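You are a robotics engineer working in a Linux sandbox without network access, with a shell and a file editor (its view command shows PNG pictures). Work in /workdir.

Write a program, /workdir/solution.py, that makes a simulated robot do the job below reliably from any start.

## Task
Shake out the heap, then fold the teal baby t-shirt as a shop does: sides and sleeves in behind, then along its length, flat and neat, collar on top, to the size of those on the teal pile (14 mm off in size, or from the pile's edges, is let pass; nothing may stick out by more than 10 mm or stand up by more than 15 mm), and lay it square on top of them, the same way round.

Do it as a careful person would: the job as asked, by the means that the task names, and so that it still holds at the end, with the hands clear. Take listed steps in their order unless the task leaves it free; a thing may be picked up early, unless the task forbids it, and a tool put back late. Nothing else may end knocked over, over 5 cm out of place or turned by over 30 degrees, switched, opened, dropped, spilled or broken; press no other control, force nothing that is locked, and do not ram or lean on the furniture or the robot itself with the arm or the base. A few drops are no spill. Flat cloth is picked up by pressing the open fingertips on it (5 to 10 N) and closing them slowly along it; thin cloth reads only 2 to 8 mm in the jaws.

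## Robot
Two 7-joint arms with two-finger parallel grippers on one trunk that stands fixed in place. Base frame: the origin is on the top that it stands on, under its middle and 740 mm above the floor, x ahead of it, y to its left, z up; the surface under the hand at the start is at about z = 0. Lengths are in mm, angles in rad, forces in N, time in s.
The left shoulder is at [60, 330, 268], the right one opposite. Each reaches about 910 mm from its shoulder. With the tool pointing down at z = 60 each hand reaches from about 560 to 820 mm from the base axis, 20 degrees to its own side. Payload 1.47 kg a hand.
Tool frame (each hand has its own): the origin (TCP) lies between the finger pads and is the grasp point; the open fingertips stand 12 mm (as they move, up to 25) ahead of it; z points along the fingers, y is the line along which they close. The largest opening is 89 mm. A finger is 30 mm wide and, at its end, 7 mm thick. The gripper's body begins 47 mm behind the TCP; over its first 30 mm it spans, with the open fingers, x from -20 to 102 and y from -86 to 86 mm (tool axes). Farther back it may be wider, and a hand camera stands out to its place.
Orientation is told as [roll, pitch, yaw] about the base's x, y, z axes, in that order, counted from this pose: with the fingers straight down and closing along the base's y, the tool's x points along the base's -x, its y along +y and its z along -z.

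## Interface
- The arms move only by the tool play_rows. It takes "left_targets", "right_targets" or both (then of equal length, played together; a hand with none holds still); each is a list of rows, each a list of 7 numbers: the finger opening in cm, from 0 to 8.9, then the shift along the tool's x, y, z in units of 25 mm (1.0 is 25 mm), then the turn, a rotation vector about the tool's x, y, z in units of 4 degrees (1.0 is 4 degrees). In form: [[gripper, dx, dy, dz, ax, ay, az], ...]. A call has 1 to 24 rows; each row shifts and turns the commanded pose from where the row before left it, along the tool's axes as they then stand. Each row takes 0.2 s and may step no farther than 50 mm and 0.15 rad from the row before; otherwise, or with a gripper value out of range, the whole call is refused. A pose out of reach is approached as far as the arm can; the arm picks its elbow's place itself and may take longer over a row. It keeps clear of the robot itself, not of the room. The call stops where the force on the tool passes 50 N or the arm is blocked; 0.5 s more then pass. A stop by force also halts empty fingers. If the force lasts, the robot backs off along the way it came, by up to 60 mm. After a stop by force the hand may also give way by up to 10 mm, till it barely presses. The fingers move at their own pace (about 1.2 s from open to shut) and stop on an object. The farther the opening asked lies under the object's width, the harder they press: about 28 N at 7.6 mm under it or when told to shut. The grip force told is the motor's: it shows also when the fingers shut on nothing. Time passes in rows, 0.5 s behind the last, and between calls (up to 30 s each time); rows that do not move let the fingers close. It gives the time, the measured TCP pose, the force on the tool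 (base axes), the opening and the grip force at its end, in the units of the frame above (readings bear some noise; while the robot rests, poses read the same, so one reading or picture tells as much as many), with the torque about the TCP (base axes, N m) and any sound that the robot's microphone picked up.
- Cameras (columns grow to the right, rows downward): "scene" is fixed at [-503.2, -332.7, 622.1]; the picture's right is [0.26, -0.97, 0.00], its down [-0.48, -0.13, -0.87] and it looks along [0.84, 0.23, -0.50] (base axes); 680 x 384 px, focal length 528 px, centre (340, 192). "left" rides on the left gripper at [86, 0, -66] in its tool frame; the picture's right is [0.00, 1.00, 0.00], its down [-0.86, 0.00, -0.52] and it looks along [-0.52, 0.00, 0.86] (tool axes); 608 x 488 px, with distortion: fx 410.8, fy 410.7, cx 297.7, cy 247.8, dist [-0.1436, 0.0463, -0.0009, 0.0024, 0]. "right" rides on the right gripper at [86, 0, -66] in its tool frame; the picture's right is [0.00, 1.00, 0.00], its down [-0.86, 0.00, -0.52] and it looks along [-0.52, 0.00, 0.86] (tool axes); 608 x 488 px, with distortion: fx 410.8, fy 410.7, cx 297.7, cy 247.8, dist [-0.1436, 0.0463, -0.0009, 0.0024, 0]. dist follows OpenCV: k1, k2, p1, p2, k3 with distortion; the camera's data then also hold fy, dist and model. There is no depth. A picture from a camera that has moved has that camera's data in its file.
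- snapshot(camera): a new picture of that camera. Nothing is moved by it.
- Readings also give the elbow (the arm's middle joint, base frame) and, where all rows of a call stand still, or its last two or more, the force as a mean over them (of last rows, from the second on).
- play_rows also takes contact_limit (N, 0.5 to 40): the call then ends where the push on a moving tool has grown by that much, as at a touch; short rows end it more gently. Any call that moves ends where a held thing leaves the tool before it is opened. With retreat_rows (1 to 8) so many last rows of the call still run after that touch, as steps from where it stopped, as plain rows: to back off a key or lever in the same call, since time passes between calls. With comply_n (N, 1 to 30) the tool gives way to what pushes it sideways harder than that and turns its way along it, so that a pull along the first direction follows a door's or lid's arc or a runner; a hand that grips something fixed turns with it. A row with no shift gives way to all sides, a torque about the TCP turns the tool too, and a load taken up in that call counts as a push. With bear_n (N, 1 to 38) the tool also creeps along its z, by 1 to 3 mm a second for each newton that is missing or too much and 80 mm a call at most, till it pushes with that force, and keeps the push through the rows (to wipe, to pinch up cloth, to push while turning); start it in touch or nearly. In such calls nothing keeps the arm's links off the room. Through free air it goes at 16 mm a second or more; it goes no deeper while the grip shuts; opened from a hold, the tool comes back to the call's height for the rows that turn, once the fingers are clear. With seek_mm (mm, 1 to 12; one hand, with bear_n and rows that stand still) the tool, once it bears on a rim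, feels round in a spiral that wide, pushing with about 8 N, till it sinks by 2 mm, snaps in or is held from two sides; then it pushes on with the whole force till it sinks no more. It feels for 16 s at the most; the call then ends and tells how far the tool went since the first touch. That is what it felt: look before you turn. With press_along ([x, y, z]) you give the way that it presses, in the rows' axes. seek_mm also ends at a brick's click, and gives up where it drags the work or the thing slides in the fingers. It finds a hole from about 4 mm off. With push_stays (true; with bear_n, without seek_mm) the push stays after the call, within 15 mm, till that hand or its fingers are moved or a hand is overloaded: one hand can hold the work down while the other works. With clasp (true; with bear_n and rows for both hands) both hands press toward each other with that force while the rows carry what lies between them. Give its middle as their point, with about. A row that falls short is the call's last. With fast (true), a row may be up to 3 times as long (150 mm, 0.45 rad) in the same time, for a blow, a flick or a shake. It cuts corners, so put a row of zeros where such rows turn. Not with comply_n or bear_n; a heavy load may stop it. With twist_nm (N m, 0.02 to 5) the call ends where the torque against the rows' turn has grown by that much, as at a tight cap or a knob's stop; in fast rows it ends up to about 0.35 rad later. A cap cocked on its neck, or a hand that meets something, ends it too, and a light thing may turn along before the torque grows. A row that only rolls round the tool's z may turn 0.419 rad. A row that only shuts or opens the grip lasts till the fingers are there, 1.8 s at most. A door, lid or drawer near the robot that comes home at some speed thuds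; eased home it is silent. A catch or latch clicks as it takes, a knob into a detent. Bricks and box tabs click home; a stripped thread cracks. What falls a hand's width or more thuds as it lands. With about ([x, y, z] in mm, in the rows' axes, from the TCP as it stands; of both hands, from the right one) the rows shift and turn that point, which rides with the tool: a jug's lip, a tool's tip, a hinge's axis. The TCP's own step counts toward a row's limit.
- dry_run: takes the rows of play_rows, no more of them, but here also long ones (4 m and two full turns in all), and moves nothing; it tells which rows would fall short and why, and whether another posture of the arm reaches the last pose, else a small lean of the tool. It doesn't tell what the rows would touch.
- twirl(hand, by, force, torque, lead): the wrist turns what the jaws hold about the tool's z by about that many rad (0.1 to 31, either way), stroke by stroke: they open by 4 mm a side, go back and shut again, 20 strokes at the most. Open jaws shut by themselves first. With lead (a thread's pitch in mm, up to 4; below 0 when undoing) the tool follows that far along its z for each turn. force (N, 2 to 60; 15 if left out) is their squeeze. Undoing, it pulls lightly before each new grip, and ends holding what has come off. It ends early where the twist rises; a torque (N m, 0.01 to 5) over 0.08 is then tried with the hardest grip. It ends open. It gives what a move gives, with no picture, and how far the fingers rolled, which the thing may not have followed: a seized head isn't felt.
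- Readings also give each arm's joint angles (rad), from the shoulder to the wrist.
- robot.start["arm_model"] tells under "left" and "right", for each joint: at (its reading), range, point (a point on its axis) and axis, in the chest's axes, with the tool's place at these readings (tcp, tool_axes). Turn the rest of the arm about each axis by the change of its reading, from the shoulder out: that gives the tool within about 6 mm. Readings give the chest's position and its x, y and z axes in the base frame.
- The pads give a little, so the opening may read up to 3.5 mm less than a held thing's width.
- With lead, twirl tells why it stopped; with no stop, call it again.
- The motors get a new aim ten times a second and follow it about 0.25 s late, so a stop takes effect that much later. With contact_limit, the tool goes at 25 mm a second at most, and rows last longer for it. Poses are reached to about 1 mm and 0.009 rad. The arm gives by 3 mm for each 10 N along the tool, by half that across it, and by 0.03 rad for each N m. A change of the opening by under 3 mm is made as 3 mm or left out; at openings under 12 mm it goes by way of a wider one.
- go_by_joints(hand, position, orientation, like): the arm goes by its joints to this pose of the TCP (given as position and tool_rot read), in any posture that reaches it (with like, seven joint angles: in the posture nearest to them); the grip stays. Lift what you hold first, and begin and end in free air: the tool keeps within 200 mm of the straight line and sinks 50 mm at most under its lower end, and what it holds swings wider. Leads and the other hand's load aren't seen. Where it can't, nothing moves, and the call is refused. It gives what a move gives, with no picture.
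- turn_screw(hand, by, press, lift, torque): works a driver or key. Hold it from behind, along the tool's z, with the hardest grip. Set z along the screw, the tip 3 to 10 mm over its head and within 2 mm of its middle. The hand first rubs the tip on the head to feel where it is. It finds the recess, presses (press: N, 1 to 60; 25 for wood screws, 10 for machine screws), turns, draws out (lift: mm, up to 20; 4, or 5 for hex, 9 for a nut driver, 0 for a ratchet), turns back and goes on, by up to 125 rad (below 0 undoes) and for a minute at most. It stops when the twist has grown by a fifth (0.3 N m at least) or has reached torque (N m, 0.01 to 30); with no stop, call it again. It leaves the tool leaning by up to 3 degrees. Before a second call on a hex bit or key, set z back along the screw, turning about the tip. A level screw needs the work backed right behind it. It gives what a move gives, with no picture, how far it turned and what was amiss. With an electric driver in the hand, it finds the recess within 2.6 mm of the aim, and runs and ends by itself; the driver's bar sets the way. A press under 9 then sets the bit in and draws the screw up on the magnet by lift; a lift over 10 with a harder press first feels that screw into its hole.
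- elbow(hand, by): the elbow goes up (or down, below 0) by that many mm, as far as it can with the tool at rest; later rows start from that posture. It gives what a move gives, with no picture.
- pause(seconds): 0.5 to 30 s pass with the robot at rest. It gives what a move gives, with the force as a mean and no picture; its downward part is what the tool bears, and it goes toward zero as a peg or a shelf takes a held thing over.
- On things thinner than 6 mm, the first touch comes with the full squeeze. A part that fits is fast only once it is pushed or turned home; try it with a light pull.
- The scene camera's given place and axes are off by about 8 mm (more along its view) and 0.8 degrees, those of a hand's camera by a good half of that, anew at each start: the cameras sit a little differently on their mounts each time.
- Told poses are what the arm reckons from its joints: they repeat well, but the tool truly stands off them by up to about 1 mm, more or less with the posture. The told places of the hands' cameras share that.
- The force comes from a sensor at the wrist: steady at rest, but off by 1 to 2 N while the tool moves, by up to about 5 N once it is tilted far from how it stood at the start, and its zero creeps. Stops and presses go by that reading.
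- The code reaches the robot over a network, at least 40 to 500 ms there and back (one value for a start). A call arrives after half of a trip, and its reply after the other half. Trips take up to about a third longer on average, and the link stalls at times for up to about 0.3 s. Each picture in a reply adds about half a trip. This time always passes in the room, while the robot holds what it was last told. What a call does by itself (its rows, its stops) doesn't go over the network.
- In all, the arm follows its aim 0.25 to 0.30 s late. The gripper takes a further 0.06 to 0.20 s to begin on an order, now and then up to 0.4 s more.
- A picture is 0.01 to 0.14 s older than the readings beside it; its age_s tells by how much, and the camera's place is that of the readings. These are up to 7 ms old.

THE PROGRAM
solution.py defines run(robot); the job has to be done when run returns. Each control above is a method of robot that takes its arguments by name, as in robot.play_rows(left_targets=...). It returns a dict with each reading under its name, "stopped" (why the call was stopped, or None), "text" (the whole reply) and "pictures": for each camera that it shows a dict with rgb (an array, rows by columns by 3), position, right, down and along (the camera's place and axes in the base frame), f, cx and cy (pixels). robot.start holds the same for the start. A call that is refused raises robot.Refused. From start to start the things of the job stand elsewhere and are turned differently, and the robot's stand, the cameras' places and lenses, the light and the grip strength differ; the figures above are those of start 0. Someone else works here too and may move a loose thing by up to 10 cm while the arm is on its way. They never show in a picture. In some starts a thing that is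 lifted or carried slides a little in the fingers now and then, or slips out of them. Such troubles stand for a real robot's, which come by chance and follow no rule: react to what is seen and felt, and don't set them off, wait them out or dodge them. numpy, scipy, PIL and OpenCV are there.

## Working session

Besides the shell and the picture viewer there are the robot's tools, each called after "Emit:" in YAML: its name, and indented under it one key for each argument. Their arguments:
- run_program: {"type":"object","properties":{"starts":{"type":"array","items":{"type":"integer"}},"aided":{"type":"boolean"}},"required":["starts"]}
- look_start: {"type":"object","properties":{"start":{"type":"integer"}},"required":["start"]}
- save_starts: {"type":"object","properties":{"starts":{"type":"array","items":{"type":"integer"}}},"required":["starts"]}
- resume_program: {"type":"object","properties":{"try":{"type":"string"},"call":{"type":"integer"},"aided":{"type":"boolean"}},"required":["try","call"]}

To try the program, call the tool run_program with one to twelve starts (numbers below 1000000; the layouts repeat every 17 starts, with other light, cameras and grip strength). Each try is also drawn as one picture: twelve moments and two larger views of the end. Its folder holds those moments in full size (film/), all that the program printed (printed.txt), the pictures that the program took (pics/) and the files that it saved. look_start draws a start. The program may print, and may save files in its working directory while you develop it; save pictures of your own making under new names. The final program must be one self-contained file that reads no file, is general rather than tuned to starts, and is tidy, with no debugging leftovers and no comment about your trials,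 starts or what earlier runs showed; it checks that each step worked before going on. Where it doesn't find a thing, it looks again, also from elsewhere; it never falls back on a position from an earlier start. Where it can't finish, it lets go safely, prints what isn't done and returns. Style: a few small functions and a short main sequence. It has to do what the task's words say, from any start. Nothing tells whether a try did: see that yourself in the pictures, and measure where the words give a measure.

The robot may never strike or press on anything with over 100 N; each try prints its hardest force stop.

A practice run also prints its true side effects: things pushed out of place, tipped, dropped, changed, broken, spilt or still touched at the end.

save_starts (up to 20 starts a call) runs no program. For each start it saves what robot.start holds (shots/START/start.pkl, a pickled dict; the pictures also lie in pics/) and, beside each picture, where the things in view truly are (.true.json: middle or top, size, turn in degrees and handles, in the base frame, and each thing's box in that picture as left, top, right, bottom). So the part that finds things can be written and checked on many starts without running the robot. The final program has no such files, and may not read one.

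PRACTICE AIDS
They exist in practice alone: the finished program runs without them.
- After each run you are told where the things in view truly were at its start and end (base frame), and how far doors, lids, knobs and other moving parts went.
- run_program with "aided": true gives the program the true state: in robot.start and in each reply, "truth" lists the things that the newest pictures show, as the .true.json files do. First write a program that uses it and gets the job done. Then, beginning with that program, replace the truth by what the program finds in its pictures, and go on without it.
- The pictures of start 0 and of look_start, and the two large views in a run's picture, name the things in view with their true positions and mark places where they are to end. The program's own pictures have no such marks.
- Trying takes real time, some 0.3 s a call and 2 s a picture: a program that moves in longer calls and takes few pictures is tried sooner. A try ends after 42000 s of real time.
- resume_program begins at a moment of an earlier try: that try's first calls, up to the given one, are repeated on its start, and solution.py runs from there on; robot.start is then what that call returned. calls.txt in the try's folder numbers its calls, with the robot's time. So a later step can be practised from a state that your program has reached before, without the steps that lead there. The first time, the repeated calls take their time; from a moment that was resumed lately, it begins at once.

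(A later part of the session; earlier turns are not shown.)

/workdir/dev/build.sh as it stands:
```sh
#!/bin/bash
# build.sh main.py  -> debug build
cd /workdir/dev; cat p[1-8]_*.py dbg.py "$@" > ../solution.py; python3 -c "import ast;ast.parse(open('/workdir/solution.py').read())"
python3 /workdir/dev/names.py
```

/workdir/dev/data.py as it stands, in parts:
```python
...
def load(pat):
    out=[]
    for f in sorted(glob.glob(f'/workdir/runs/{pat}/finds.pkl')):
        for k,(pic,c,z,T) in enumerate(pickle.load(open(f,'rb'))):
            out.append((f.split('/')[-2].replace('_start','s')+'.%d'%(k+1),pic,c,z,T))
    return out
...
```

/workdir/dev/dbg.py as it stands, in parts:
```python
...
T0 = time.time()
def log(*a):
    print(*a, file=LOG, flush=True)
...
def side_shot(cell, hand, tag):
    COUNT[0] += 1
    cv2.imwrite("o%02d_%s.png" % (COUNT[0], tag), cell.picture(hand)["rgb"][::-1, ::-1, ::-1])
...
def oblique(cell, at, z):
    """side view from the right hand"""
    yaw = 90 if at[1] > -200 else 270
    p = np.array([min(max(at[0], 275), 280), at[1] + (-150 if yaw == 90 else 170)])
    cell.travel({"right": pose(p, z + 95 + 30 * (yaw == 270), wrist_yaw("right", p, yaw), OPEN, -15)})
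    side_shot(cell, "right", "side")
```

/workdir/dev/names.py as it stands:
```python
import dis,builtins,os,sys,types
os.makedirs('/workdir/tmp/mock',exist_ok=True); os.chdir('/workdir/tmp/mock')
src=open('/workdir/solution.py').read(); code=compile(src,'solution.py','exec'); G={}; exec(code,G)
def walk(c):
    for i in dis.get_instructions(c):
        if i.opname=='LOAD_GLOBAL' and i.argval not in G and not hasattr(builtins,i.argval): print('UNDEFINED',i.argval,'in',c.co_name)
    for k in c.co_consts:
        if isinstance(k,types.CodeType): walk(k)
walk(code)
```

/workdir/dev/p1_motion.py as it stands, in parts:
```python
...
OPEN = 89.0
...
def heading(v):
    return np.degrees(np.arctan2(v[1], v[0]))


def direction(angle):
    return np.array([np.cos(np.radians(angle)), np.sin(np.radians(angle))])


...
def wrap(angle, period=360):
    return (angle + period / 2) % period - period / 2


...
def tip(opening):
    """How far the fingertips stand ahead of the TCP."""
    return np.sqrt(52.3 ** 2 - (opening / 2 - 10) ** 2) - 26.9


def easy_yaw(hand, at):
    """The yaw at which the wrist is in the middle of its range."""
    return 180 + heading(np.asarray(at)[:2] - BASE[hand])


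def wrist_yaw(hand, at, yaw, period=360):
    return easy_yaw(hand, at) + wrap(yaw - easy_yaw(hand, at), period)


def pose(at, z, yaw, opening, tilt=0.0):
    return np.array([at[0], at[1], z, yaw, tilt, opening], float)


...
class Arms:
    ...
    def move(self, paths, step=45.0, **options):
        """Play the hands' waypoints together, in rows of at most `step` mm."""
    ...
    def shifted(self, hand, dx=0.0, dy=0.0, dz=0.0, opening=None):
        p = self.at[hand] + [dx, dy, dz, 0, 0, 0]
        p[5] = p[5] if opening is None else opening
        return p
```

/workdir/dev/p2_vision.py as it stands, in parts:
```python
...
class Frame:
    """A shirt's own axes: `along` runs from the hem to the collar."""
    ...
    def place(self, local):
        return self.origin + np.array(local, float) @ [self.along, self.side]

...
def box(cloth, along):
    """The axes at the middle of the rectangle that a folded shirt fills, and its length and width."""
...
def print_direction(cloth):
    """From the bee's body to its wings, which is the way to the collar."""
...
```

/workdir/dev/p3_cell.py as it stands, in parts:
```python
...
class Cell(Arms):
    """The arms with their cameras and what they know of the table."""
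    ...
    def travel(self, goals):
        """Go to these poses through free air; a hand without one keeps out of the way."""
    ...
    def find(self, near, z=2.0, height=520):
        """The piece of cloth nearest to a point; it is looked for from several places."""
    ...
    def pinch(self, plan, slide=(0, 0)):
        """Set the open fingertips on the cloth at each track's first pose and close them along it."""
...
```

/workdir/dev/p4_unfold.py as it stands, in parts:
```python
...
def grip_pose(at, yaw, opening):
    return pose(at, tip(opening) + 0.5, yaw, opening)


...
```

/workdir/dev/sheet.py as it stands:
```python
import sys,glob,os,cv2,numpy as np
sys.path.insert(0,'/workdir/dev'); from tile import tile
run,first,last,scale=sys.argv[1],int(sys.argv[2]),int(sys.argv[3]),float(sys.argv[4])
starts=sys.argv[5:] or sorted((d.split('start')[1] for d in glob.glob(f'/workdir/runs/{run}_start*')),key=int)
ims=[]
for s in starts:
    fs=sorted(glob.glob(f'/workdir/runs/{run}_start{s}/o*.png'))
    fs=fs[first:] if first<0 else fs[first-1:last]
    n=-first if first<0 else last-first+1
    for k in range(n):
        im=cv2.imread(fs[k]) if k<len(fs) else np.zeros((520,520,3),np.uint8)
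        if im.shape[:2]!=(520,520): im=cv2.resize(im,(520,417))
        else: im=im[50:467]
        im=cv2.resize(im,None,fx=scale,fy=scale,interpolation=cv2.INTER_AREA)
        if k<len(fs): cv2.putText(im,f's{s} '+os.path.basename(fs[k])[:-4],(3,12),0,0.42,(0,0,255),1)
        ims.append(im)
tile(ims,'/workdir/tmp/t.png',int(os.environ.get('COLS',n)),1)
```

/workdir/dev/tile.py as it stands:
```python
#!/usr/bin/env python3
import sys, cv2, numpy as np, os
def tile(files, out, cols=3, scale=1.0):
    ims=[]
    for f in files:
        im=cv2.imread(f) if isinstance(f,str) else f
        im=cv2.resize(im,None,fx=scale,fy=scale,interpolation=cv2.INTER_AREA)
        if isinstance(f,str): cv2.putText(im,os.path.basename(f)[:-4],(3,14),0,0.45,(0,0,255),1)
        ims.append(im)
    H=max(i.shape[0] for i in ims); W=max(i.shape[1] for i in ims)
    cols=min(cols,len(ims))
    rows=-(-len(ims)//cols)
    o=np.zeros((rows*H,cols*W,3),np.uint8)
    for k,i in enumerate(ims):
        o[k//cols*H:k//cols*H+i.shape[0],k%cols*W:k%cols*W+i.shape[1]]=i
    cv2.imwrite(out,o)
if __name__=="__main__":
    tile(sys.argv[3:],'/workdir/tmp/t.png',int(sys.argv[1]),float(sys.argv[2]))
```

```bash
cd /workdir; COLS=6 python3 dev/sheet.py 022 -6 0 0.5 10 12; ls runs/022_start10; tail -30 runs/022_start10/log.txt | cut -c1-330; tail -30 runs/022_start12/log.txt | cut -c1-330
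```

```text
calls.txt
cell.pkl
film
film.png
finds.pkl
log.txt
o01_t22.png
o02_t24.png
o03_t29.png
o04_t54.png
o05_t85.png
o06_t118.png
o07_t157.png
o08_t172.png
o09_t191.png
o10_side.png
o11_t216.png
o12_side.png
o13_t256.png
o14_side.png
pics
printed.txt
solution.py
  mv t=203.3 real=1583 l cmd[405, 67, 130, 272, 0, 34] got[403, 68, 131] yaw-88 w33.8 F[0, 0, 0] r cmd[410, -60, 130, 92, 0, 34] got[408, -60, 132] yaw92 w33.8 F[0, 0, 0] 
  mv t=207.4 real=1617 l cmd[388, 67, 25, 272, 0, 0] got[389, 67, 29] yaw-87 w4.6 F[1, 0, 6] r cmd[393, -61, 25, 92, 0, 0] got[393, -60, 29] yaw92 w5.7 F[2, 1, 5] 
  mv t=211.3 real=1684 l cmd[176, 58, 44, 272, 0, 0] got[175, 58, 46] yaw-87 w4.2 F[0, -1, 1] r cmd[182, -70, 44, 92, 0, 0] got[181, -70, 44] yaw92 w5.7 F[0, 1, 1] 
  mv t=213.7 real=1713 l cmd[146, 57, 154, 272, 0, 24] got[144, 58, 155] yaw-87 w23.9 F[0, 0, 0] r cmd[152, -71, 154, 92, 0, 24] got[150, -72, 154] yaw92 w23.6 F[0, 0, 0] 
  mv t=216.5 real=1717 l cmd[162, -4, 239, 180, 20, 89] got[160, -4, 239] yaw180 w88.9 F[0, 0, 0] r cmd[260, -460, 340, 180, 0, 89] got[258, -460, 340] yaw-180 w88.9 F[0, 0, 0] 
   truth [[139, -66, 12], [145, 44, 10], [210, -13, 23], [207, -28, 5]] [130, -11, 8] 0.31 top 38.0 corners [[141, 79, 2], [142, -97, 6], [292, -87, 11], [289, 75, 21]]
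find 11 [214.  -7.] 28305 whole up hem None 0.74 misfit 120.2
packet [172.26320795 173.4762805 ]
  mv t=218.0 real=1719 l cmd[162, -4, 280, 180, 20, 89] got[160, -3, 281] yaw180 w88.9 F[0, 0, 0] r cmd[260, -460, 340, 180, 0, 89] got[258, -459, 340] yaw-180 w88.9 F[0, 0, 0] 
  mv t=220.9 real=1721 l cmd[260, 460, 340, 180, 0, 89] got[260, 460, 341] yaw-180 w88.9 F[0, 0, 0] r cmd[275, -156, 280, 90, -15, 89] got[273, -156, 281] yaw90 w88.9 F[0, 0, -1] 
  mv t=223.1 real=1723 l cmd[260, 460, 340, 180, 0, 89] got[259, 461, 341] yaw-180 w88.9 F[0, 0, 0] r cmd[275, -156, 95, 90, -15, 89] got[274, -156, 96] yaw90 w88.9 F[0, 0, 0] 
   truth [[139, -66, 12], [145, 44, 10], [210, -13, 23], [207, -28, 5]] [130, -11, 8] 0.31 top 38.0 corners [[141, 79, 2], [142, -97, 6], [292, -87, 11], [289, 75, 21]]
  assign least 17 {'right': [212.0, -6.0, 27.0, 182.0]}
  mv t=225.7 real=1725 l cmd[260, 460, 340, 180, 0, 89] got[259, 461, 341] yaw-180 w88.9 F[0, 0, 0] r cmd[275, -156, 280, 90, -15, 89] got[273, -156, 280] yaw90 w88.9 F[0, 0, -1] 
  mv t=227.7 real=1727 l cmd[260, 460, 340, 180, 0, 89] got[259, 461, 341] yaw-180 w88.9 F[0, 0, 0] r cmd[212, -6, 280, 182, 0, 46] got[210, -6, 280] yaw-178 w45.6 F[0, 0, 0] 
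  mv t=229.0 real=1728 l cmd[260, 460, 340, 180, 0, 89] got[259, 461, 341] yaw-180 w88.9 F[0, 0, 0] r cmd[212, -6, 132, 182, 0, 46] got[211, -6, 132] yaw-178 w45.6 F[0, 0, -1] 
  mv t=233.6 real=1778 r cmd[212, -6, 27, 182, 0, 0] got[213, -3, 33] yaw-178 w8.4 F[-1, 0, 14] 
  mv t=243.9 real=1932 r cmd[183, -534, 87, -4, 0, 0] got[182, -534, 88] yaw-4 w7.2 F[0, -1, 3] 
  mv t=245.4 real=1968 r cmd[183, -534, 47, -4, 0, 0] got[182, -534, 83] yaw-4 w7.2 F[0, 0, 5] stopped in row 4 (right hand): the force on the tool changed by as much as was asked; the commanded pose now lies on the row's line, as far along as the tool got
  mv t=248.2 real=2024 r cmd[182, -534, 78, -4, 0, 66] got[181, -534, 78] yaw-4 w65.7 F[0, 0, 2] 
  mv t=249.6 real=2044 r cmd[182, -534, 188, -4, 0, 66] got[182, -534, 188] yaw-4 w65.7 F[0, 0, 0] 
  mv t=250.8 real=2046 l cmd[260, 460, 340, 180, 0, 89] got[259, 461, 341] yaw-180 w88.9 F[0, 0, 0] r cmd[182, -534, 280, -4, 0, 66] got[183, -534, 279] yaw-4 w65.7 F[0, 0, -1] 
  mv t=253.9 real=2049 l cmd[260, 460, 340, 180, 0, 89] got[259, 460, 341] yaw-180 w88.9 F[0, 0, 0] r cmd[132, -534, 280, 180, 20, 89] got[132, -533, 279] yaw-180 w88.9 F[0, 1, 0] 
  mv t=255.6 real=2050 l cmd[260, 460, 340, 180, 0, 89] got[259, 460, 341] yaw-180 w88.9 F[0, 0, 0] r cmd[132, -534, 239, 180, 20, 89] got[131, -533, 238] yaw180 w88.9 F[0, 0, 0] 
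   truth [[221, -501, 50], [221, -517, 44], [184, -528, 77], [185, -508, 65]] [262, -537, 56] 0.22 top 100.0 corners [[108, -473, 59], [112, -599, 57], [272, -563, 55], [270, -490, 55]]
find 13 [ 181. -533.] 24515 whole up hem None 0.74 misfit 121.8
  mv t=257.1 real=2052 l cmd[260, 460, 340, 180, 0, 89] got[259, 461, 341] yaw-180 w88.9 F[0, 0, 0] r cmd[132, -534, 280, 180, 20, 89] got[132, -534, 280] yaw-180 w88.9 F[0, 0, 0] 
  mv t=259.0 real=2054 l cmd[260, 460, 340, 180, 0, 89] got[259, 461, 341] yaw-180 w88.9 F[0, 0, 0] r cmd[275, -364, 280, 270, -15, 89] got[275, -363, 279] yaw-90 w88.9 F[0, 0, 0] 
  mv t=260.2 real=2054 l cmd[260, 460, 340, 180, 0, 89] got[259, 460, 341] yaw-180 w88.9 F[0, 0, 0] r cmd[275, -364, 166, 270, -15, 89] got[274, -364, 165] yaw-90 w88.9 F[0, 0, 0] 
   truth [[221, -501, 50], [221, -517, 44], [184, -528, 77], [185, -508, 65]] [262, -537, 56] 0.22 top 100.0 corners [[108, -473, 59], [112, -599, 57], [272, -563, 55], [270, -490, 55]]
  mv t=192.3 real=1593 l cmd[385, 85, 130, 274, 0, 34] got[383, 84, 131] yaw-86 w34.4 F[0, 0, 0] r cmd[393, -43, 130, 94, 0, 34] got[393, -43, 130] yaw94 w34.4 F[0, 0, 0] 
  mv t=196.0 real=1624 l cmd[368, 84, 25, 274, 0, 0] got[368, 81, 28] yaw-86 w6.0 F[-1, 0, 8] r cmd[376, -44, 25, 94, 0, 0] got[379, -42, 29] yaw94 w4.3 F[1, 0, 7] 
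  mv t=199.1 real=1674 l cmd[158, 70, 44, 274, 0, 0] got[156, 69, 45] yaw-86 w4.8 F[1, -1, 1] r cmd[167, -58, 44, 94, 0, 0] got[166, -58, 45] yaw94 w3.6 F[0, 1, 2] 
  mv t=201.4 real=1705 l cmd[128, 68, 154, 274, 0, 24] got[126, 68, 154] yaw-86 w23.9 F[0, 0, 0] r cmd[137, -60, 154, 94, 0, 24] got[136, -59, 155] yaw94 w23.7 F[1, 0, 0] 
  mv t=203.5 real=1709 l cmd[145, 9, 239, 180, 20, 89] got[142, 8, 239] yaw180 w88.3 F[-1, 1, 1] r cmd[260, -460, 340, 180, 0, 89] got[259, -460, 340] yaw180 w88.3 F[0, 0, 0] 
   truth [[122, -39, 11], [117, 47, 12], [197, -9, 20], [209, -28, 9]] [118, -14, 8] 0.29 top 36.0 corners [[111, 83, 8], [121, -82, 2], [282, -57, 18], [257, 94, 17]]
find 11 [194.   9.] 26744 whole up hem None 0.74 misfit 119.8
packet [172.75963209 165.78060525]
  mv t=204.8 real=1711 l cmd[145, 9, 280, 180, 20, 89] got[143, 8, 280] yaw-180 w88.3 F[-1, 0, 1] r cmd[260, -460, 340, 180, 0, 89] got[259, -459, 340] yaw180 w88.3 F[0, 1, 0] 
  mv t=207.7 real=1713 l cmd[260, 460, 340, 180, 0, 89] got[260, 460, 340] yaw180 w88.3 F[0, 0, 0] r cmd[275, -141, 280, 90, -15, 89] got[275, -141, 279] yaw90 w88.3 F[0, 0, 0] 
  mv t=209.1 real=1714 l cmd[260, 460, 340, 180, 0, 89] got[259, 460, 340] yaw180 w88.3 F[0, 0, 0] r cmd[275, -141, 95, 90, -15, 89] got[274, -141, 94] yaw90 w88.3 F[0, 0, 0] 
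   truth [[122, -39, 11], [117, 47, 12], [197, -9, 20], [209, -28, 9]] [118, -14, 8] 0.29 top 36.0 corners [[111, 83, 8], [121, -82, 2], [282, -57, 18], [257, 94, 17]]
  assign least 16 {'right': [189.0, 9.0, 27.0, 188.0]}
  mv t=211.5 real=1717 l cmd[260, 460, 340, 180, 0, 89] got[258, 460, 338] yaw180 w88.3 F[0, 0, 0] r cmd[275, -141, 280, 90, -15, 89] got[274, -141, 280] yaw90 w88.3 F[0, 0, 0] 
  mv t=213.6 real=1719 l cmd[260, 460, 340, 180, 0, 89] got[258, 460, 339] yaw180 w88.3 F[0, 0, 0] r cmd[189, 9, 280, 188, 0, 46] got[190, 10, 279] yaw-172 w46.1 F[0, 0, 0] 
  mv t=214.7 real=1719 l cmd[260, 460, 340, 180, 0, 89] got[258, 460, 339] yaw180 w88.3 F[0, 0, 0] r cmd[189, 9, 132, 188, 0, 46] got[190, 9, 131] yaw-172 w46.1 F[0, -1, -1] 
  mv t=219.9 real=1787 r cmd[189, 9, 27, 188, 0, 0] got[190, 13, 33] yaw-172 w8.4 F[0, 0, 13] 
  mv t=230.1 real=1941 r cmd[192, -559, 86, -9, 0, 0] got[192, -559, 87] yaw-9 w7.1 F[0, 0, 4] 
  mv t=231.5 real=1973 r cmd[192, -559, 46, -9, 0, 0] got[192, -560, 85] yaw-9 w7.1 F[0, 0, 4] stopped in row 4 (right hand): the force on the tool changed by as much as was asked; the commanded pose now lies on the row's line, as far along as the tool got
  mv t=234.3 real=2023 r cmd[192, -560, 80, -9, 0, 66] got[192, -558, 78] yaw-9 w65.7 F[0, 0, 1] 
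  mv t=235.7 real=2040 r cmd[192, -560, 190, -9, 0, 66] got[192, -558, 188] yaw-9 w65.7 F[0, 0, 0] 
  mv t=236.8 real=2043 l cmd[260, 460, 340, 180, 0, 89] got[258, 460, 339] yaw180 w88.3 F[0, 0, 0] r cmd[192, -560, 280, -9, 0, 66] got[193, -559, 278] yaw-9 w65.7 F[0, 0, 0] 
  mv t=239.7 real=2045 l cmd[260, 460, 340, 180, 0, 89] got[258, 460, 339] yaw180 w88.3 F[0, 0, 0] r cmd[134, -559, 280, 180, 20, 89] got[134, -558, 278] yaw180 w88.8 F[0, 0, 0] 
  mv t=240.5 real=2046 l cmd[260, 460, 340, 180, 0, 89] got[258, 460, 339] yaw180 w88.3 F[0, 0, 0] r cmd[134, -559, 239, 180, 20, 89] got[135, -558, 237] yaw180 w88.8 F[0, 0, 1] 
   truth [[277, -524, 42], [235, -561, 41], [191, -546, 61], [187, -508, 47]] [269, -548, 67] 0.23 top 96.0 corners [[115, -624, 49], [260, -621, 51], [280, -509, 61], [120, -499, 48]]
find 13 [ 191. -561.] 24088 whole up hem None 0.74 misfit 121.0
  mv t=241.8 real=2048 l cmd[260, 460, 340, 180, 0, 89] got[258, 460, 339] yaw180 w88.3 F[0, 0, 0] r cmd[134, -559, 280, 180, 20, 89] got[135, -558, 279] yaw-180 w88.8 F[0, 0, 0] 
  mv t=244.3 real=2050 l cmd[260, 460, 340, 180, 0, 89] got[258, 460, 339] yaw180 w88.3 F[0, 0, 0] r cmd[275, -389, 280, 270, -15, 89] got[275, -389, 279] yaw-90 w88.8 F[0, 0, 0] 
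  mv t=245.6 real=2051 l cmd[260, 460, 340, 180, 0, 89] got[258, 460, 339] yaw180 w88.3 F[0, 0, 0] r cmd[275, -389, 165, 270, -15, 89] got[275, -388, 164] yaw-90 w88.8 F[0, 0, 0] 
   truth [[277, -524, 42], [235, -561, 41], [191, -546, 61], [187, -508, 47]] [269, -548, 67] 0.23 top 96.0 corners [[115, -624, 49], [260, -621, 51], [280, -509, 61], [120, -499, 48]]
```

View /workdir/tmp/t.png

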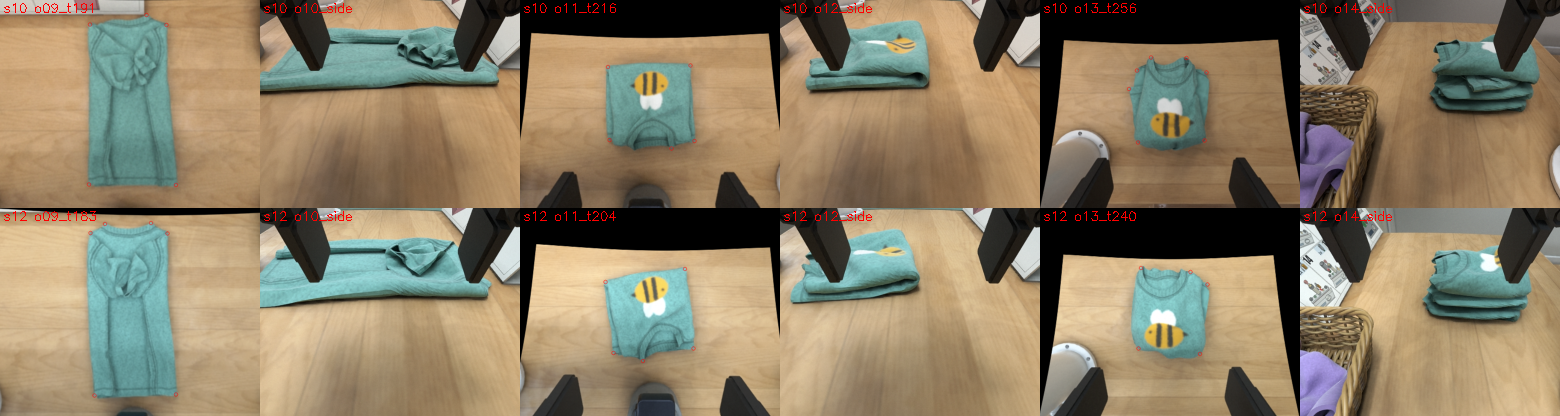

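```bash
cd /workdir; python3 dev/tile.py 3 1.0 runs/022_start10/o12_side.png runs/022_start10/o13_t256.png runs/022_start10/o14_side.png runs/022_start12/o10_side.png runs/022_start12/o01*.png runs/022_start12/o14_side.png; ls runs/022_start10/film; cat shots/0/pics/000_scene.true.json | head -c 3000
```

```text
00_0s.png
01_20s.png
02_32s.png
03_51s.png
04_73s.png
05_85s.png
06_114s.png
07_138s.png
08_165s.png
09_197s.png
10_221s.png
11_261s.png
{"time_s": 0.0, "things": [{"name": "teal baby t-shirt", "centre": [133.0, -106.0, 32.0], "corners": [[53.0, -35.0, 13.0], [52.0, -167.0, 14.0], [209.0, -166.0, 6.0], [217.0, -61.0, 8.0]], "top_z": 108.0, "own_corners": [[86.0, -141.0, 2.0], [119.0, -129.0, 2.0], [216.0, -157.0, 5.0], [98.0, -33.0, 6.0]], "lies_open": 0.23, "neck": [217.0, -61.0, 8.0], "box": [251, 257, 355, 361]}, {"name": "box leaflet", "centre": [537.0, 180.0, 133.0], "size": [420.0, 193.0, 265.0], "yaw": -90.0, "tilt": 0, "foot_top_z": [0.0, 265.0], "box": [159, 68, 343, 218]}, {"name": "purple washcloth", "centre": [469.0, -359.0, 28.0], "corners": [[370.0, -376.0, 27.0], [534.0, -419.0, 27.0], [568.0, -302.0, 27.0], [359.0, -298.0, 27.0]], "top_z": 60.0, "own_corners": [[479.0, -351.0, 11.0], [563.0, -323.0, 19.0], [568.0, -302.0, 27.0], [359.0, -298.0, 27.0]], "lies_open": 0.25, "box": [482, 197, 507, 232]}, {"name": "small wicker basket", "centre": [463.0, -350.0, 35.0], "size": [190.0, 250.0, 70.0], "yaw": -90.0, "tilt": 0, "foot_top_z": [0.0, 70.0], "box": [464, 179, 519, 268]}, {"name": "folded baby t-shirt", "centre": [245.0, -573.0, 30.0], "size": [163.0, 178.0, 20.0], "yaw": -99.0, "tilt": 0, "foot_top_z": [20.0, 40.0], "box": [549, 274, 652, 357]}, {"name": "filler leaflet", "centre": [537.0, -670.0, 133.0], "size": [420.0, 193.0, 265.0], "yaw":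 -90.0, "tilt": 0, "foot_top_z": [0.0, 265.0], "box": [519, 101, 680, 272]}, {"name": "folded baby t-shirt", "centre": [253.0, -578.0, 10.0], "size": [163.0, 178.0, 20.0], "yaw": -101.0, "tilt": 0, "foot_top_z": [-2.0, 22.0], "box": [543, 283, 638, 363]}]}
```

View /workdir/tmp/t.png

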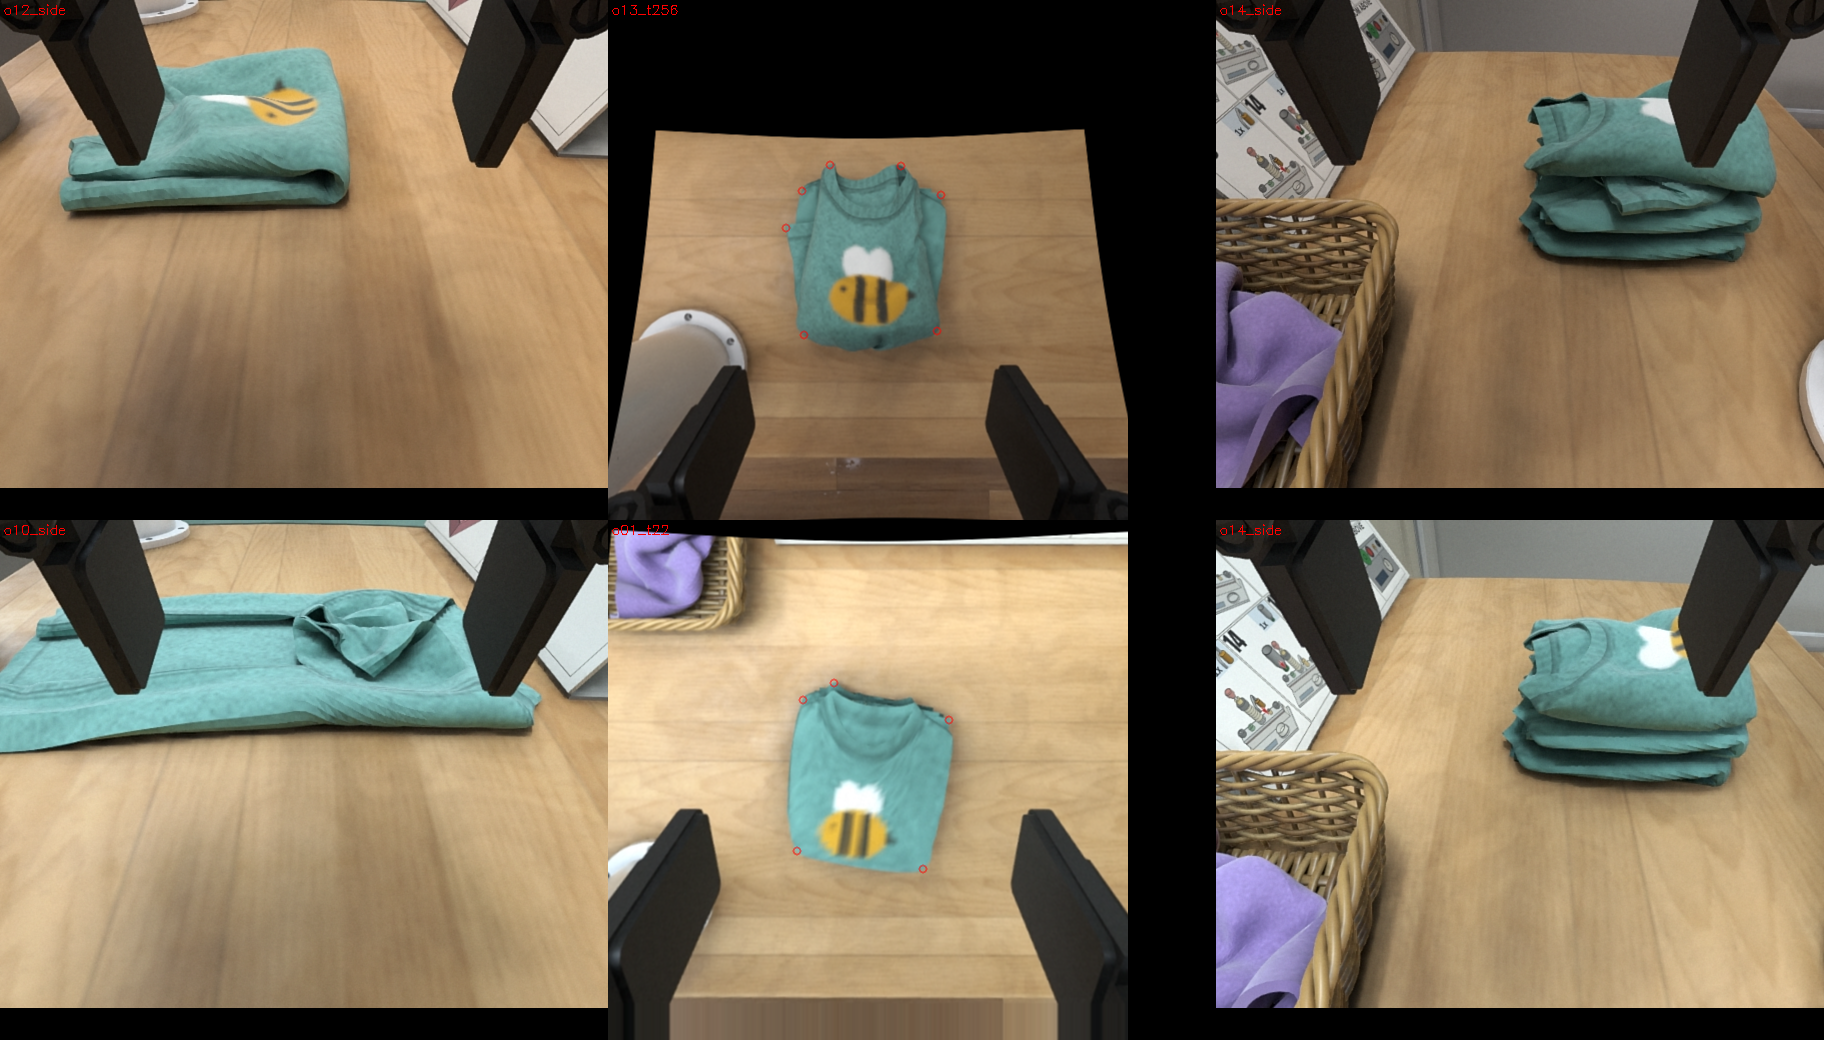

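```bash
cd /workdir; ls runs/ | tr '\n' ' '; ls runs/015* runs/016* runs/014* runs/017*; cat dev/e11.py dev/e12.py; grep -n "" runs/022_start10/calls.txt | tail -42 | cut -c1-110
```

```text
002_start1 003_start0 004_start0 005_start0 006_start0 006_start1 006_start3 007_start0 007_start1 007_start3 007_start4 008_start0 008_start1 008_start3 008_start4 009_start3 010_start3 011_start3 012_start3 013_start3 014_start3 015_start3 016_start3 017_start0 017_start16 017_start2 017_start4 017_start6 017_start7 018_start0 018_start1 018_start3 018_start4 018_start6 018_start7 019_start0 019_start1 019_start3 019_start4 019_start6 019_start7 021_start0 021_start1 021_start10 021_start11 021_start12 021_start3 021_start4 021_start5 021_start6 021_start7 021_start8 021_start9 022_start0 022_start1 022_start10 022_start11 022_start12 022_start3 022_start4 022_start5 022_start6 022_start7 022_start8 022_start9 runs/014_start3:
calls.txt
film
film.png
o01_pinch.png
o02_lift.png
o03_hang.png
o04_down.png
o05_free.png
o06_laid.png
pics
printed.txt
solution.py

runs/015_start3:
calls.txt
film
film.png
o01_pinch.png
o02_lift.png
o03_hang.png
o04_down.png
o05_free.png
o06_laid.png
pics
printed.txt
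solution.py

runs/016_start3:
calls.txt
film
film.png
o01_pinch.png
o02_lift.png
o03_hang.png
o04_down.png
o05_free.png
o06_laid.png
pics
printed.txt
solution.py

runs/017_start0:
calls.txt
film
film.png
log.txt
pics
pics.pkl
printed.txt
solution.py

runs/017_start16:
calls.txt
film
film.png
log.txt
pics
pics.pkl
printed.txt
solution.py

runs/017_start2:
calls.txt
film
film.png
log.txt
pics
pics.pkl
printed.txt
solution.py

runs/017_start4:
calls.txt
film
film.png
log.txt
pics
pics.pkl
printed.txt
solution.py

runs/017_start6:
calls.txt
film
film.png
log.txt
pics
pics.pkl
printed.txt
solution.py

runs/017_start7:
calls.txt
film
film.png
log.txt
pics
pics.pkl
printed.txt
solution.py
def run(robot):
    b = Bot(robot)
    t0 = time.time()
    R = tool(180)
    b.go(left=look_at([200, 0, 60], 330, 225, 68), right=([200, -30, 120], R))
    nip(b, 50, right=([195, 2], 180, [0, 0]), dz=3)
    keep(b, "left", "pinch", False)
    b.go(step=20, right=[195, 2, 80])
    keep(b, "left", "lift", False)
    b.go(step=20, right=[230, 2, 150])
    keep(b, "left", "hang", False, say=1)
    b.go(step=20, right=[230, 2, 34])
    keep(b, "left", "down", False)
    b.jaws(right=50)
    b.go(right=b.pose("right")[0] + [0, 0, 70])
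    keep(b, "left", "free", False)
    top(b, "laid", at=(260, 0), dist=400, x=(50, 480), y=(-220, 220))
    print("real", time.time() - t0)
def run(robot):
    a = Arms(robot)
    pics = []
    def shots():
        for h in HANDS:
            r = robot.snapshot(camera=h)
            pics.append((h, r["pictures"][h], a.at[h].copy(), r.get("truth")))
    for L, R in [(view_pose([200, 170], 520, 180), view_pose([200, -480], 520, 180)),
                 (view_pose([270, 130], 420, 90, 20), view_pose([300, -420], 420, 90, 20)),
                 (view_pose([340, 140], 330, 200, 10), view_pose([340, -400], 330, 160, 10)),
                 (view_pose([280, 220], 440, 260, 25), view_pose([280, -260], 440, 260, 25)),
                 (view_pose([200, -20], 500, 180), view_pose([200, -560], 400, 180)),
                 ]:
        try:
            a.move(dict(left=L, right=R), step=100)
        except Setback as e:
            print(e)
        shots()
    pickle.dump(pics, open("pics.pkl", "wb"))
    if abs(robot.start["right_position"][0] - 374.7) < 0.3:
        tests = [pose([425, 112], 380, 225, 0), pose([110, 112], 32, 225, 0), pose([110, 112], 32, 270, 0), pose([125, 115], 32, 180, 30), pose([125, 50], 32, 180, 30),
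                 pose([125, 50], 150, 180, 30), pose([400, 64], 40, 270, 30), pose([250, 64], 150, 270, 0), pose([112, 64], 32, 270, 0), pose([100, 64], 32, 270, 32), pose([100, 64], 150, 270, 32),
                 pose([150, 200], 380, 180, 0), pose([150, 200], 40, 180, 0), pose([130, 220], 40, 180, 0), pose([220, 170], 40, 0, 0), pose([220, 0], 140, 0, 0), pose([220, 0], 140, -40, 0)]
        for p in tests:
            try:
                a.move(dict(left=p))
            except Setback as e:
                print(p, e)
            log("     ", a.reading["left_joint angles"], a.reading["left_elbow"], a.reading.get("left joints allow a turn about the tool's z of"))
70:70 172.2 s play_rows
71:71 172.4 s snapshot
72:72 176.6 s play_rows
73:73 180.4 s play_rows
74:74 182.7 s play_rows
75:75 185.9 s play_rows
76:76 187.2 s play_rows
77:77 190.4 s play_rows
78:78 191.3 s play_rows
79:79 191.5 s snapshot
80:80 194.7 s play_rows
81:81 196.9 s play_rows
82:82 197.1 s snapshot
83:83 198.6 s play_rows
84:84 201.3 s play_rows
85:85 203.3 s play_rows
86:86 207.4 s play_rows
87:87 211.3 s play_rows
88:88 213.7 s play_rows
89:89 216.5 s play_rows
90:90 216.7 s snapshot
91:91 218.0 s play_rows
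92:92 220.9 s play_rows
93:93 223.1 s play_rows
94:94 223.4 s snapshot
95:95 225.7 s play_rows
96:96 227.7 s play_rows
97:97 229.0 s play_rows
98:98 233.6 s play_rows
99:99 239.1 s play_rows
100:100 243.9 s play_rows
101:101 245.4 s play_rows
102:102 248.2 s play_rows
103:103 249.6 s play_rows
104:104 250.8 s play_rows
105:105 253.9 s play_rows
106:106 255.6 s play_rows
107:107 255.8 s snapshot
108:108 257.1 s play_rows
109:109 259.0 s play_rows
110:110 260.2 s play_rows
111:111 260.5 s snapshot
```

```bash
cd /workdir; python3 dev/tile.py 6 0.5 runs/014_start3/o0*.png runs/015_start3/o0*.png runs/016_start3/o0*.png; tail -16 runs/014_start3/solution.py; tail -18 runs/015_start3/solution.py; cat runs/015_start3/printed.txt runs/016_start3/printed.txt | cut -c1-400
```

```text
    b.go(left=look_at([260, 0, 100], 330, 215, 65), right=([280, -50, 120], tool(180)))
    nip(b, 44, right=([258, 2], 180, [-20, 0]), dz=1.5)
    keep(b, "left", "pinch", False)
    R = tool(180)
    b.play({"right": [(np.array([x, 2, z], float), R) for x, z in [(236, 45), (228, 70), (215, 100)]]})
    keep(b, "left", "lift", False)
    b.play({"right": [(np.array([x, 2, z], float), R) for x, z in [(205, 130), (200, 165), (210, 200), (230, 215), (260, 215), (290, 215)]]})
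    keep(b, "left", "hang", False, say=1)
    P = [(300, 200), (300, 180)] + [(305 - 150 * np.sin(a), 28 + 150 * np.cos(a)) for a in np.linspace(0.2, np.pi / 2, 7)]
    b.play({"right": [(np.array([x, 2, z], float), R) for x, z in P]})
    keep(b, "left", "down", False)
    b.jaws(right=25)
    b.go(right=b.pose("right")[0] + [-15, 0, 60])
    keep(b, "left", "free", False)
    top(b, "laid", at=(260, 0), dist=400, x=(50, 480), y=(-220, 220))
    print("real", time.time() - t0)
    b = Bot(robot)
    t0 = time.time()
    b.go(left=look_at([240, 0, 90], 330, 235, 65), right=([280, -50, 120], tool(270)))
    nip(b, 44, right=([258, 2], 270, [-20, 0]), dz=1.5)
    keep(b, "left", "pinch", False)
    R = tool(270)
    b.play({"right": [(np.array([x, 2, z], float), R) for x, z in [(236, 45), (228, 70), (215, 100)]]})
    keep(b, "left", "lift", False)
    b.play({"right": [(np.array([x, 2, z], float), R) for x, z in [(205, 130), (200, 165), (210, 200), (230, 215), (260, 215), (290, 215)]]})
    keep(b, "left", "hang", False, say=1)
    P = [(320, 200), (320, 180)] + [(325 - 150 * np.sin(a), 28 + 150 * np.cos(a)) for a in np.linspace(0.2, np.pi / 2, 7)]
    b.play({"right": [(np.array([x, 2, z], float), R) for x, z in P]})
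    keep(b, "left", "down", False)
    b.jaws(right=25)
    b.go(right=b.pose("right")[0] + [-15, 0, 60])
    keep(b, "left", "free", False)
    top(b, "laid", at=(260, 0), dist=400, x=(50, 480), y=(-220, 220))
    print("real", time.time() - t0)
nip [('r', 5.6, 11.5, 31.1)] t=140.3
hang t=144 [[256, 43, 56], [255, -70, 56], [262, -24, 145], [285, 13, 155]] [278, -3, 51] 0.14 210.0
  off by 10.5 right [159.    3.9  97.7] [159.9   2.8  87.3]
laid t=155 [[248, 51, 2], [249, -69, 4], [181, -22, 5], [175, 14, 14]] [282, -8, 14] 0.26 69.0
real 183.3409287929535
nip [('r', 9.2, 13.7, 33.1)] t=140.9
  off by 6.4 right [195.   2.  80.] [194.2  -2.   75.1]
hang t=144 [[147, -7, 88], [153, -39, 61], [230, -6, 117], [246, 5, 128]] [146, -8, 118] 0.16 147.0
  off by 4.3 right [230.   2.  34.] [230.1   4.2  37.7]
  off by 5.6 right [229.7   4.7 109.3] [229.8   2.8 104. ]
laid t=154 [[140, 30, 7], [148, -60, 4], [230, -20, 25], [247, 19, 18]] [151, -2, 18] 0.25 54.0
real 259.4493360519409
```

View /workdir/tmp/t.png

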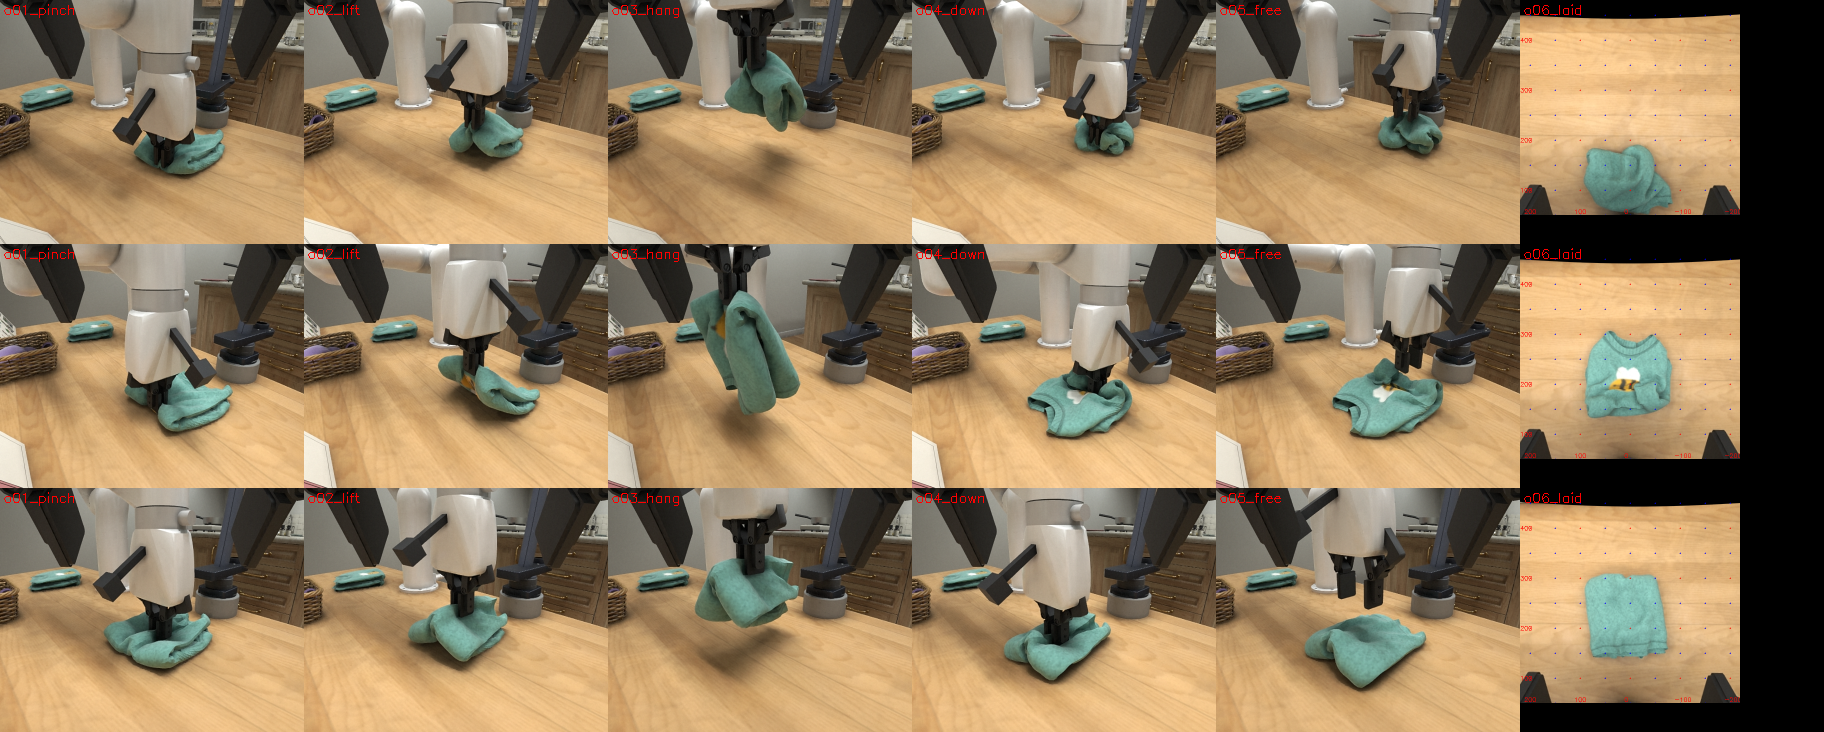

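```bash
cd /workdir
python3 - <<'E'
import json,glob,numpy as np
for s in range(17):
    T={}
    for f in glob.glob(f'shots/{s}/pics/*.true.json'):
        for t in json.load(open(f))['things']:
            T[(t['name'],round(t['centre'][2]))]=t
    print(s,[(k[0][:6],[int(v) for v in t['centre']],t.get('yaw')) for k,t in sorted(T.items()) if k[0][:4] in('fold','smal','fill','box ')])
E
```

```text
0 [('box le', [537, 180, 133], -90.0), ('filler', [537, -670, 133], -90.0), ('folded', [253, -578, 10], -101.0), ('folded', [245, -573, 30], -99.0), ('small ', [463, -350, 35], -90.0)]
1 [('box le', [537, 180, 133], -90.0), ('filler', [537, -670, 133], -90.0), ('folded', [189, -517, 10], -66.0), ('folded', [184, -528, 30], -63.0), ('small ', [463, -350, 35], -90.0)]
2 [('box le', [487, 430, 133], -90.0), ('small ', [413, -100, 35], -90.0)]
3 [('box le', [537, 180, 133], -90.0), ('filler', [537, -670, 133], -90.0), ('folded', [186, -537, 10], -109.0), ('folded', [178, -530, 30], -107.0), ('small ', [463, -350, 35], -90.0)]
4 [('box le', [537, 180, 133], -90.0), ('filler', [537, -670, 133], -90.0), ('folded', [226, -598, 10], -113.0), ('folded', [218, -594, 30], -111.0), ('small ', [463, -350, 35], -90.0)]
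5 [('box le', [537, 180, 133], -90.0), ('filler', [537, -670, 133], -90.0), ('folded', [187, -547, 10], -120.0), ('folded', [179, -545, 30], -118.0), ('small ', [463, -350, 35], -90.0)]
6 [('box le', [537, 180, 133], -90.0), ('filler', [537, -670, 133], -90.0), ('folded', [210, -483, 10], -99.0), ('folded', [202, -480, 30], -96.0), ('small ', [463, -350, 35], -90.0)]
7 [('box le', [537, 180, 133], -90.0), ('filler', [537, -670, 133], -90.0), ('folded', [175, -500, 10], -112.0), ('folded', [167, -495, 30], -109.0), ('small ', [463, -350, 35], -90.0)]
8 [('box le', [537, 180, 133], -90.0), ('filler', [537, -670, 133], -90.0), ('folded', [196, -498, 10], -67.0), ('folded', [191, -510, 30], -64.0), ('small ', [463, -350, 35], -90.0)]
9 [('box le', [537, 180, 133], -90.0), ('filler', [537, -670, 133], -90.0), ('folded', [227, -583, 10], -67.0), ('folded', [222, -595, 30], -64.0), ('small ', [463, -350, 35], -90.0)]
10 [('box le', [537, 180, 133], -90.0), ('filler', [537, -670, 133], -90.0), ('folded', [191, -534, 10], -97.0), ('folded', [182, -533, 30], -94.0), ('small ', [463, -350, 35], -90.0)]
11 [('box le', [537, 180, 133], -90.0), ('filler', [537, -670, 133], -90.0), ('folded', [235, -597, 10], -105.0), ('folded', [227, -591, 30], -102.0), ('small ', [463, -350, 35], -90.0)]
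12 [('box le', [537, 180, 133], -90.0), ('filler', [537, -670, 133], -90.0), ('folded', [201, -564, 10], -101.0), ('folded', [193, -559, 30], -98.0), ('small ', [463, -350, 35], -90.0)]
13 [('box le', [537, 180, 133], -90.0), ('filler', [537, -670, 133], -90.0), ('small ', [463, -350, 35], -90.0)]
14 [('box le', [537, 180, 133], -90.0), ('filler', [537, -670, 133], -90.0), ('folded', [220, -564, 10], -94.0), ('folded', [212, -564, 30], -92.0), ('small ', [463, -350, 35], -90.0)]
15 [('box le', [537, 180, 133], -90.0), ('filler', [537, -670, 133], -90.0), ('folded', [209, -531, 10], -92.0), ('folded', [201, -534, 30], -89.0), ('small ', [463, -350, 35], -90.0)]
16 [('box le', [537, 180, 133], -90.0), ('filler', [537, -670, 133], -90.0), ('folded', [235, -574, 10], -56.0), ('folded', [233, -581, 30], -53.0), ('small ', [463, -350, 35], -90.0)]
```

```bash
cd /workdir; grep -n "203.5\|182.\|183." runs/022_start12/calls.txt; cat > dev/x0.py <<'E'
V = dict(short=10, sleeve_z=10, two=True, bend=14, drawn=58, bias=[0, 0], shoulder=0, lays=9, tent=46, tent_dz=2.5, spread=66,
         flicks=[(55, 0, 30), (-55, 0, 30), (55, 0, 30), (-55, 0, 30), (0, 0, 70), (0, 0, -50), (0, 0, 70), (0, 0, -50)])
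def resumed(robot, folder):
    cell = Cell(robot)
    cell.__dict__.update(pickle.load(open("/workdir/runs/%s/cell.pkl" % folder, "rb")))
    cell.room = cell.room.astype(float)
    return cell
def watch(cell, tag, hand="left"):
    side_shot(cell, hand, tag)
def press(cell, hand, at, yaw, opening=OPEN, z=45, force=5):
    cell.travel({hand: pose(at, tip(opening) + z + 40, yaw, opening)})
    cell.move({hand: cell.shifted(hand, dz=-40)}, step=12)
    cell.move({hand: cell.shifted(hand, dz=-44)}, step=4, contact_limit=force)
E
cat > dev/x1.py <<'E'
def run(robot):
    t = robot.start["time_s"]
    folder, pile, at = ("022_start10", Frame([182, -533], direction(-4)), [214, -7]) if t > 210 else ("022_start12", Frame([193, -559], direction(-8)), [194, 9])
    cell = resumed(robot, folder)
    try:
        cloth = cell.find(np.array(at), 12, 330)
        packet, size = box(cloth, print_direction(cloth))
        turn = wrap(-heading(packet.along))
        yaw = easy_yaw("right", packet.origin) - turn / 2
        log("packet", packet.origin, heading(packet.along), size, "turn", turn)
        press(cell, "right", packet.origin, yaw, force=8)
        p = cell.at["right"].copy()
        cell.move({"right": p + [245 - p[0], -p[1] - 30, 0, turn, 0, 0]})
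        cell.move({"right": cell.shifted("right", dz=90)})
        cloth = cell.find(np.array([245, -30]), 12, 330)
        packet, size = box(cloth, print_direction(cloth))
        log("packet", packet.origin, heading(packet.along), size)
        inner = -size[1] / 2 + 34
        yaw = wrist_yaw("right", [240, -330], heading(packet.along), 180)
        grip = grip_pose(packet.place([0, inner - 22]), yaw, 44) + [0, 0, 1, 0, 0, 0]
        cell.pinch({"right": np.array([grip])}, packet.side * 20)
        end = pile.place([0, -163 / 2 + 30])
        y2 = yaw + wrap(heading(pile.along) - heading(packet.along))
        cell.move({"left": pose([330, 110], 130, wrist_yaw("left", [330, 110], 250), OPEN, -10)}, step=100)
        watch(cell, "pinch")
        cell.move({"right": [pose(packet.place([0, inner - 20]), 60, yaw, 0), pose([250, -230], 85, yaw, 0), pose([245, -330], 105, yaw, 0)]}, step=25)
        cell.move({"left": pose([360, -110], 150, wrist_yaw("left", [330, -110], 245), OPEN, -15)}, step=100)
        watch(cell, "gap")
        cell.move({"right": [pose([225, -420], 130, y2, 0), pose(pile.place([8, 40]), 130, y2, 0)]}, step=25)
        watch(cell, "climb")
        cell.move({"right": [pose(pile.place([0, -10]), 112, y2, 0), pose(end, 85, y2, 0)]}, step=20)
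        watch(cell, "end")
        cell.move({"right": [cell.shifted("right", *(-10 * pile.side), opening=25), cell.shifted("right", *(-22 * pile.side), opening=45), cell.shifted("right", *(-30 * pile.side), 90, opening=45)]})
        watch(cell, "free")
        cell.find(pile.origin, 46, 330)
        oblique(cell, pile.origin, 40)
    except Setback as e:
        print("SETBACK", e)
    print("t", cell.reading["time_s"], "real", round(time.time() - T0))
E
dev/build.sh x0.py x1.py
```

```text
79:79 183.4 s play_rows
80:80 183.6 s snapshot
89:89 203.5 s play_rows
```

Emit:
resume_program:
  try: "022_start10"
  call: 89
  aided: true

```text
start 10: the program ran to its end; ended at 278 s after 36 calls; force stops 0; side effects: none; picture: runs/023_start10/film.png
truly, at the start (base frame, mm): teal baby t-shirt middle [133.0, -106.0, 32.0], its own corners (two of the hem, then the upper outer ends) [[86.0, -142.0, 2.0], [119.0, -129.0, 2.0], [216.0, -157.0, 5.0], [98.0, -33.0, 6.0]], the middle of its top edge [217.0, -61.0, 8.0], 23% lying open; filler leaflet middle [537.0, -670.0, 133.0], turned -90.0 degrees; box leaflet middle [537.0, 180.0, 133.0], turned -90.0 degrees; folded baby t-shirt middle [182.0, -533.0, 30.0], turned -94.0 degrees; folded baby t-shirt middle [191.0, -534.0, 10.0], turned -97.0 degrees; purple washcloth middle [469.0, -359.0, 28.0], its own corners [[479.0, -351.0, 11.0], [563.0, -323.0, 19.0], [568.0, -302.0, 27.0], [359.0, -298.0, 27.0]], 25% lying open; small wicker basket middle [463.0, -350.0, 35.0], turned -90.0 degrees
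truly, at the end (base frame, mm): teal baby t-shirt middle [172.0, -521.0, 50.0], its own corners (two of the hem, then the upper outer ends) [[255.0, -456.0, 43.0], [243.0, -584.0, 50.0], [180.0, -513.0, 62.0], [184.0, -502.0, 45.0]], the middle of its top edge [259.0, -522.0, 46.0], 30% lying open; small wicker basket middle [463.0, -350.0, 35.0], turned -90.0 degrees; purple washcloth middle [469.0, -359.0, 28.0], its own corners [[479.0, -351.0, 11.0], [563.0, -323.0, 19.0], [568.0, -302.0, 27.0], [359.0, -298.0, 27.0]], 25% lying open; folded baby t-shirt middle [182.0, -541.0, 30.0], turned -92.0 degrees; folded baby t-shirt middle [191.0, -534.0, 10.0], turned -96.0 degrees; filler leaflet middle [537.0, -670.0, 133.0], turned -90.0 degrees
t 277.9 real 1421
```

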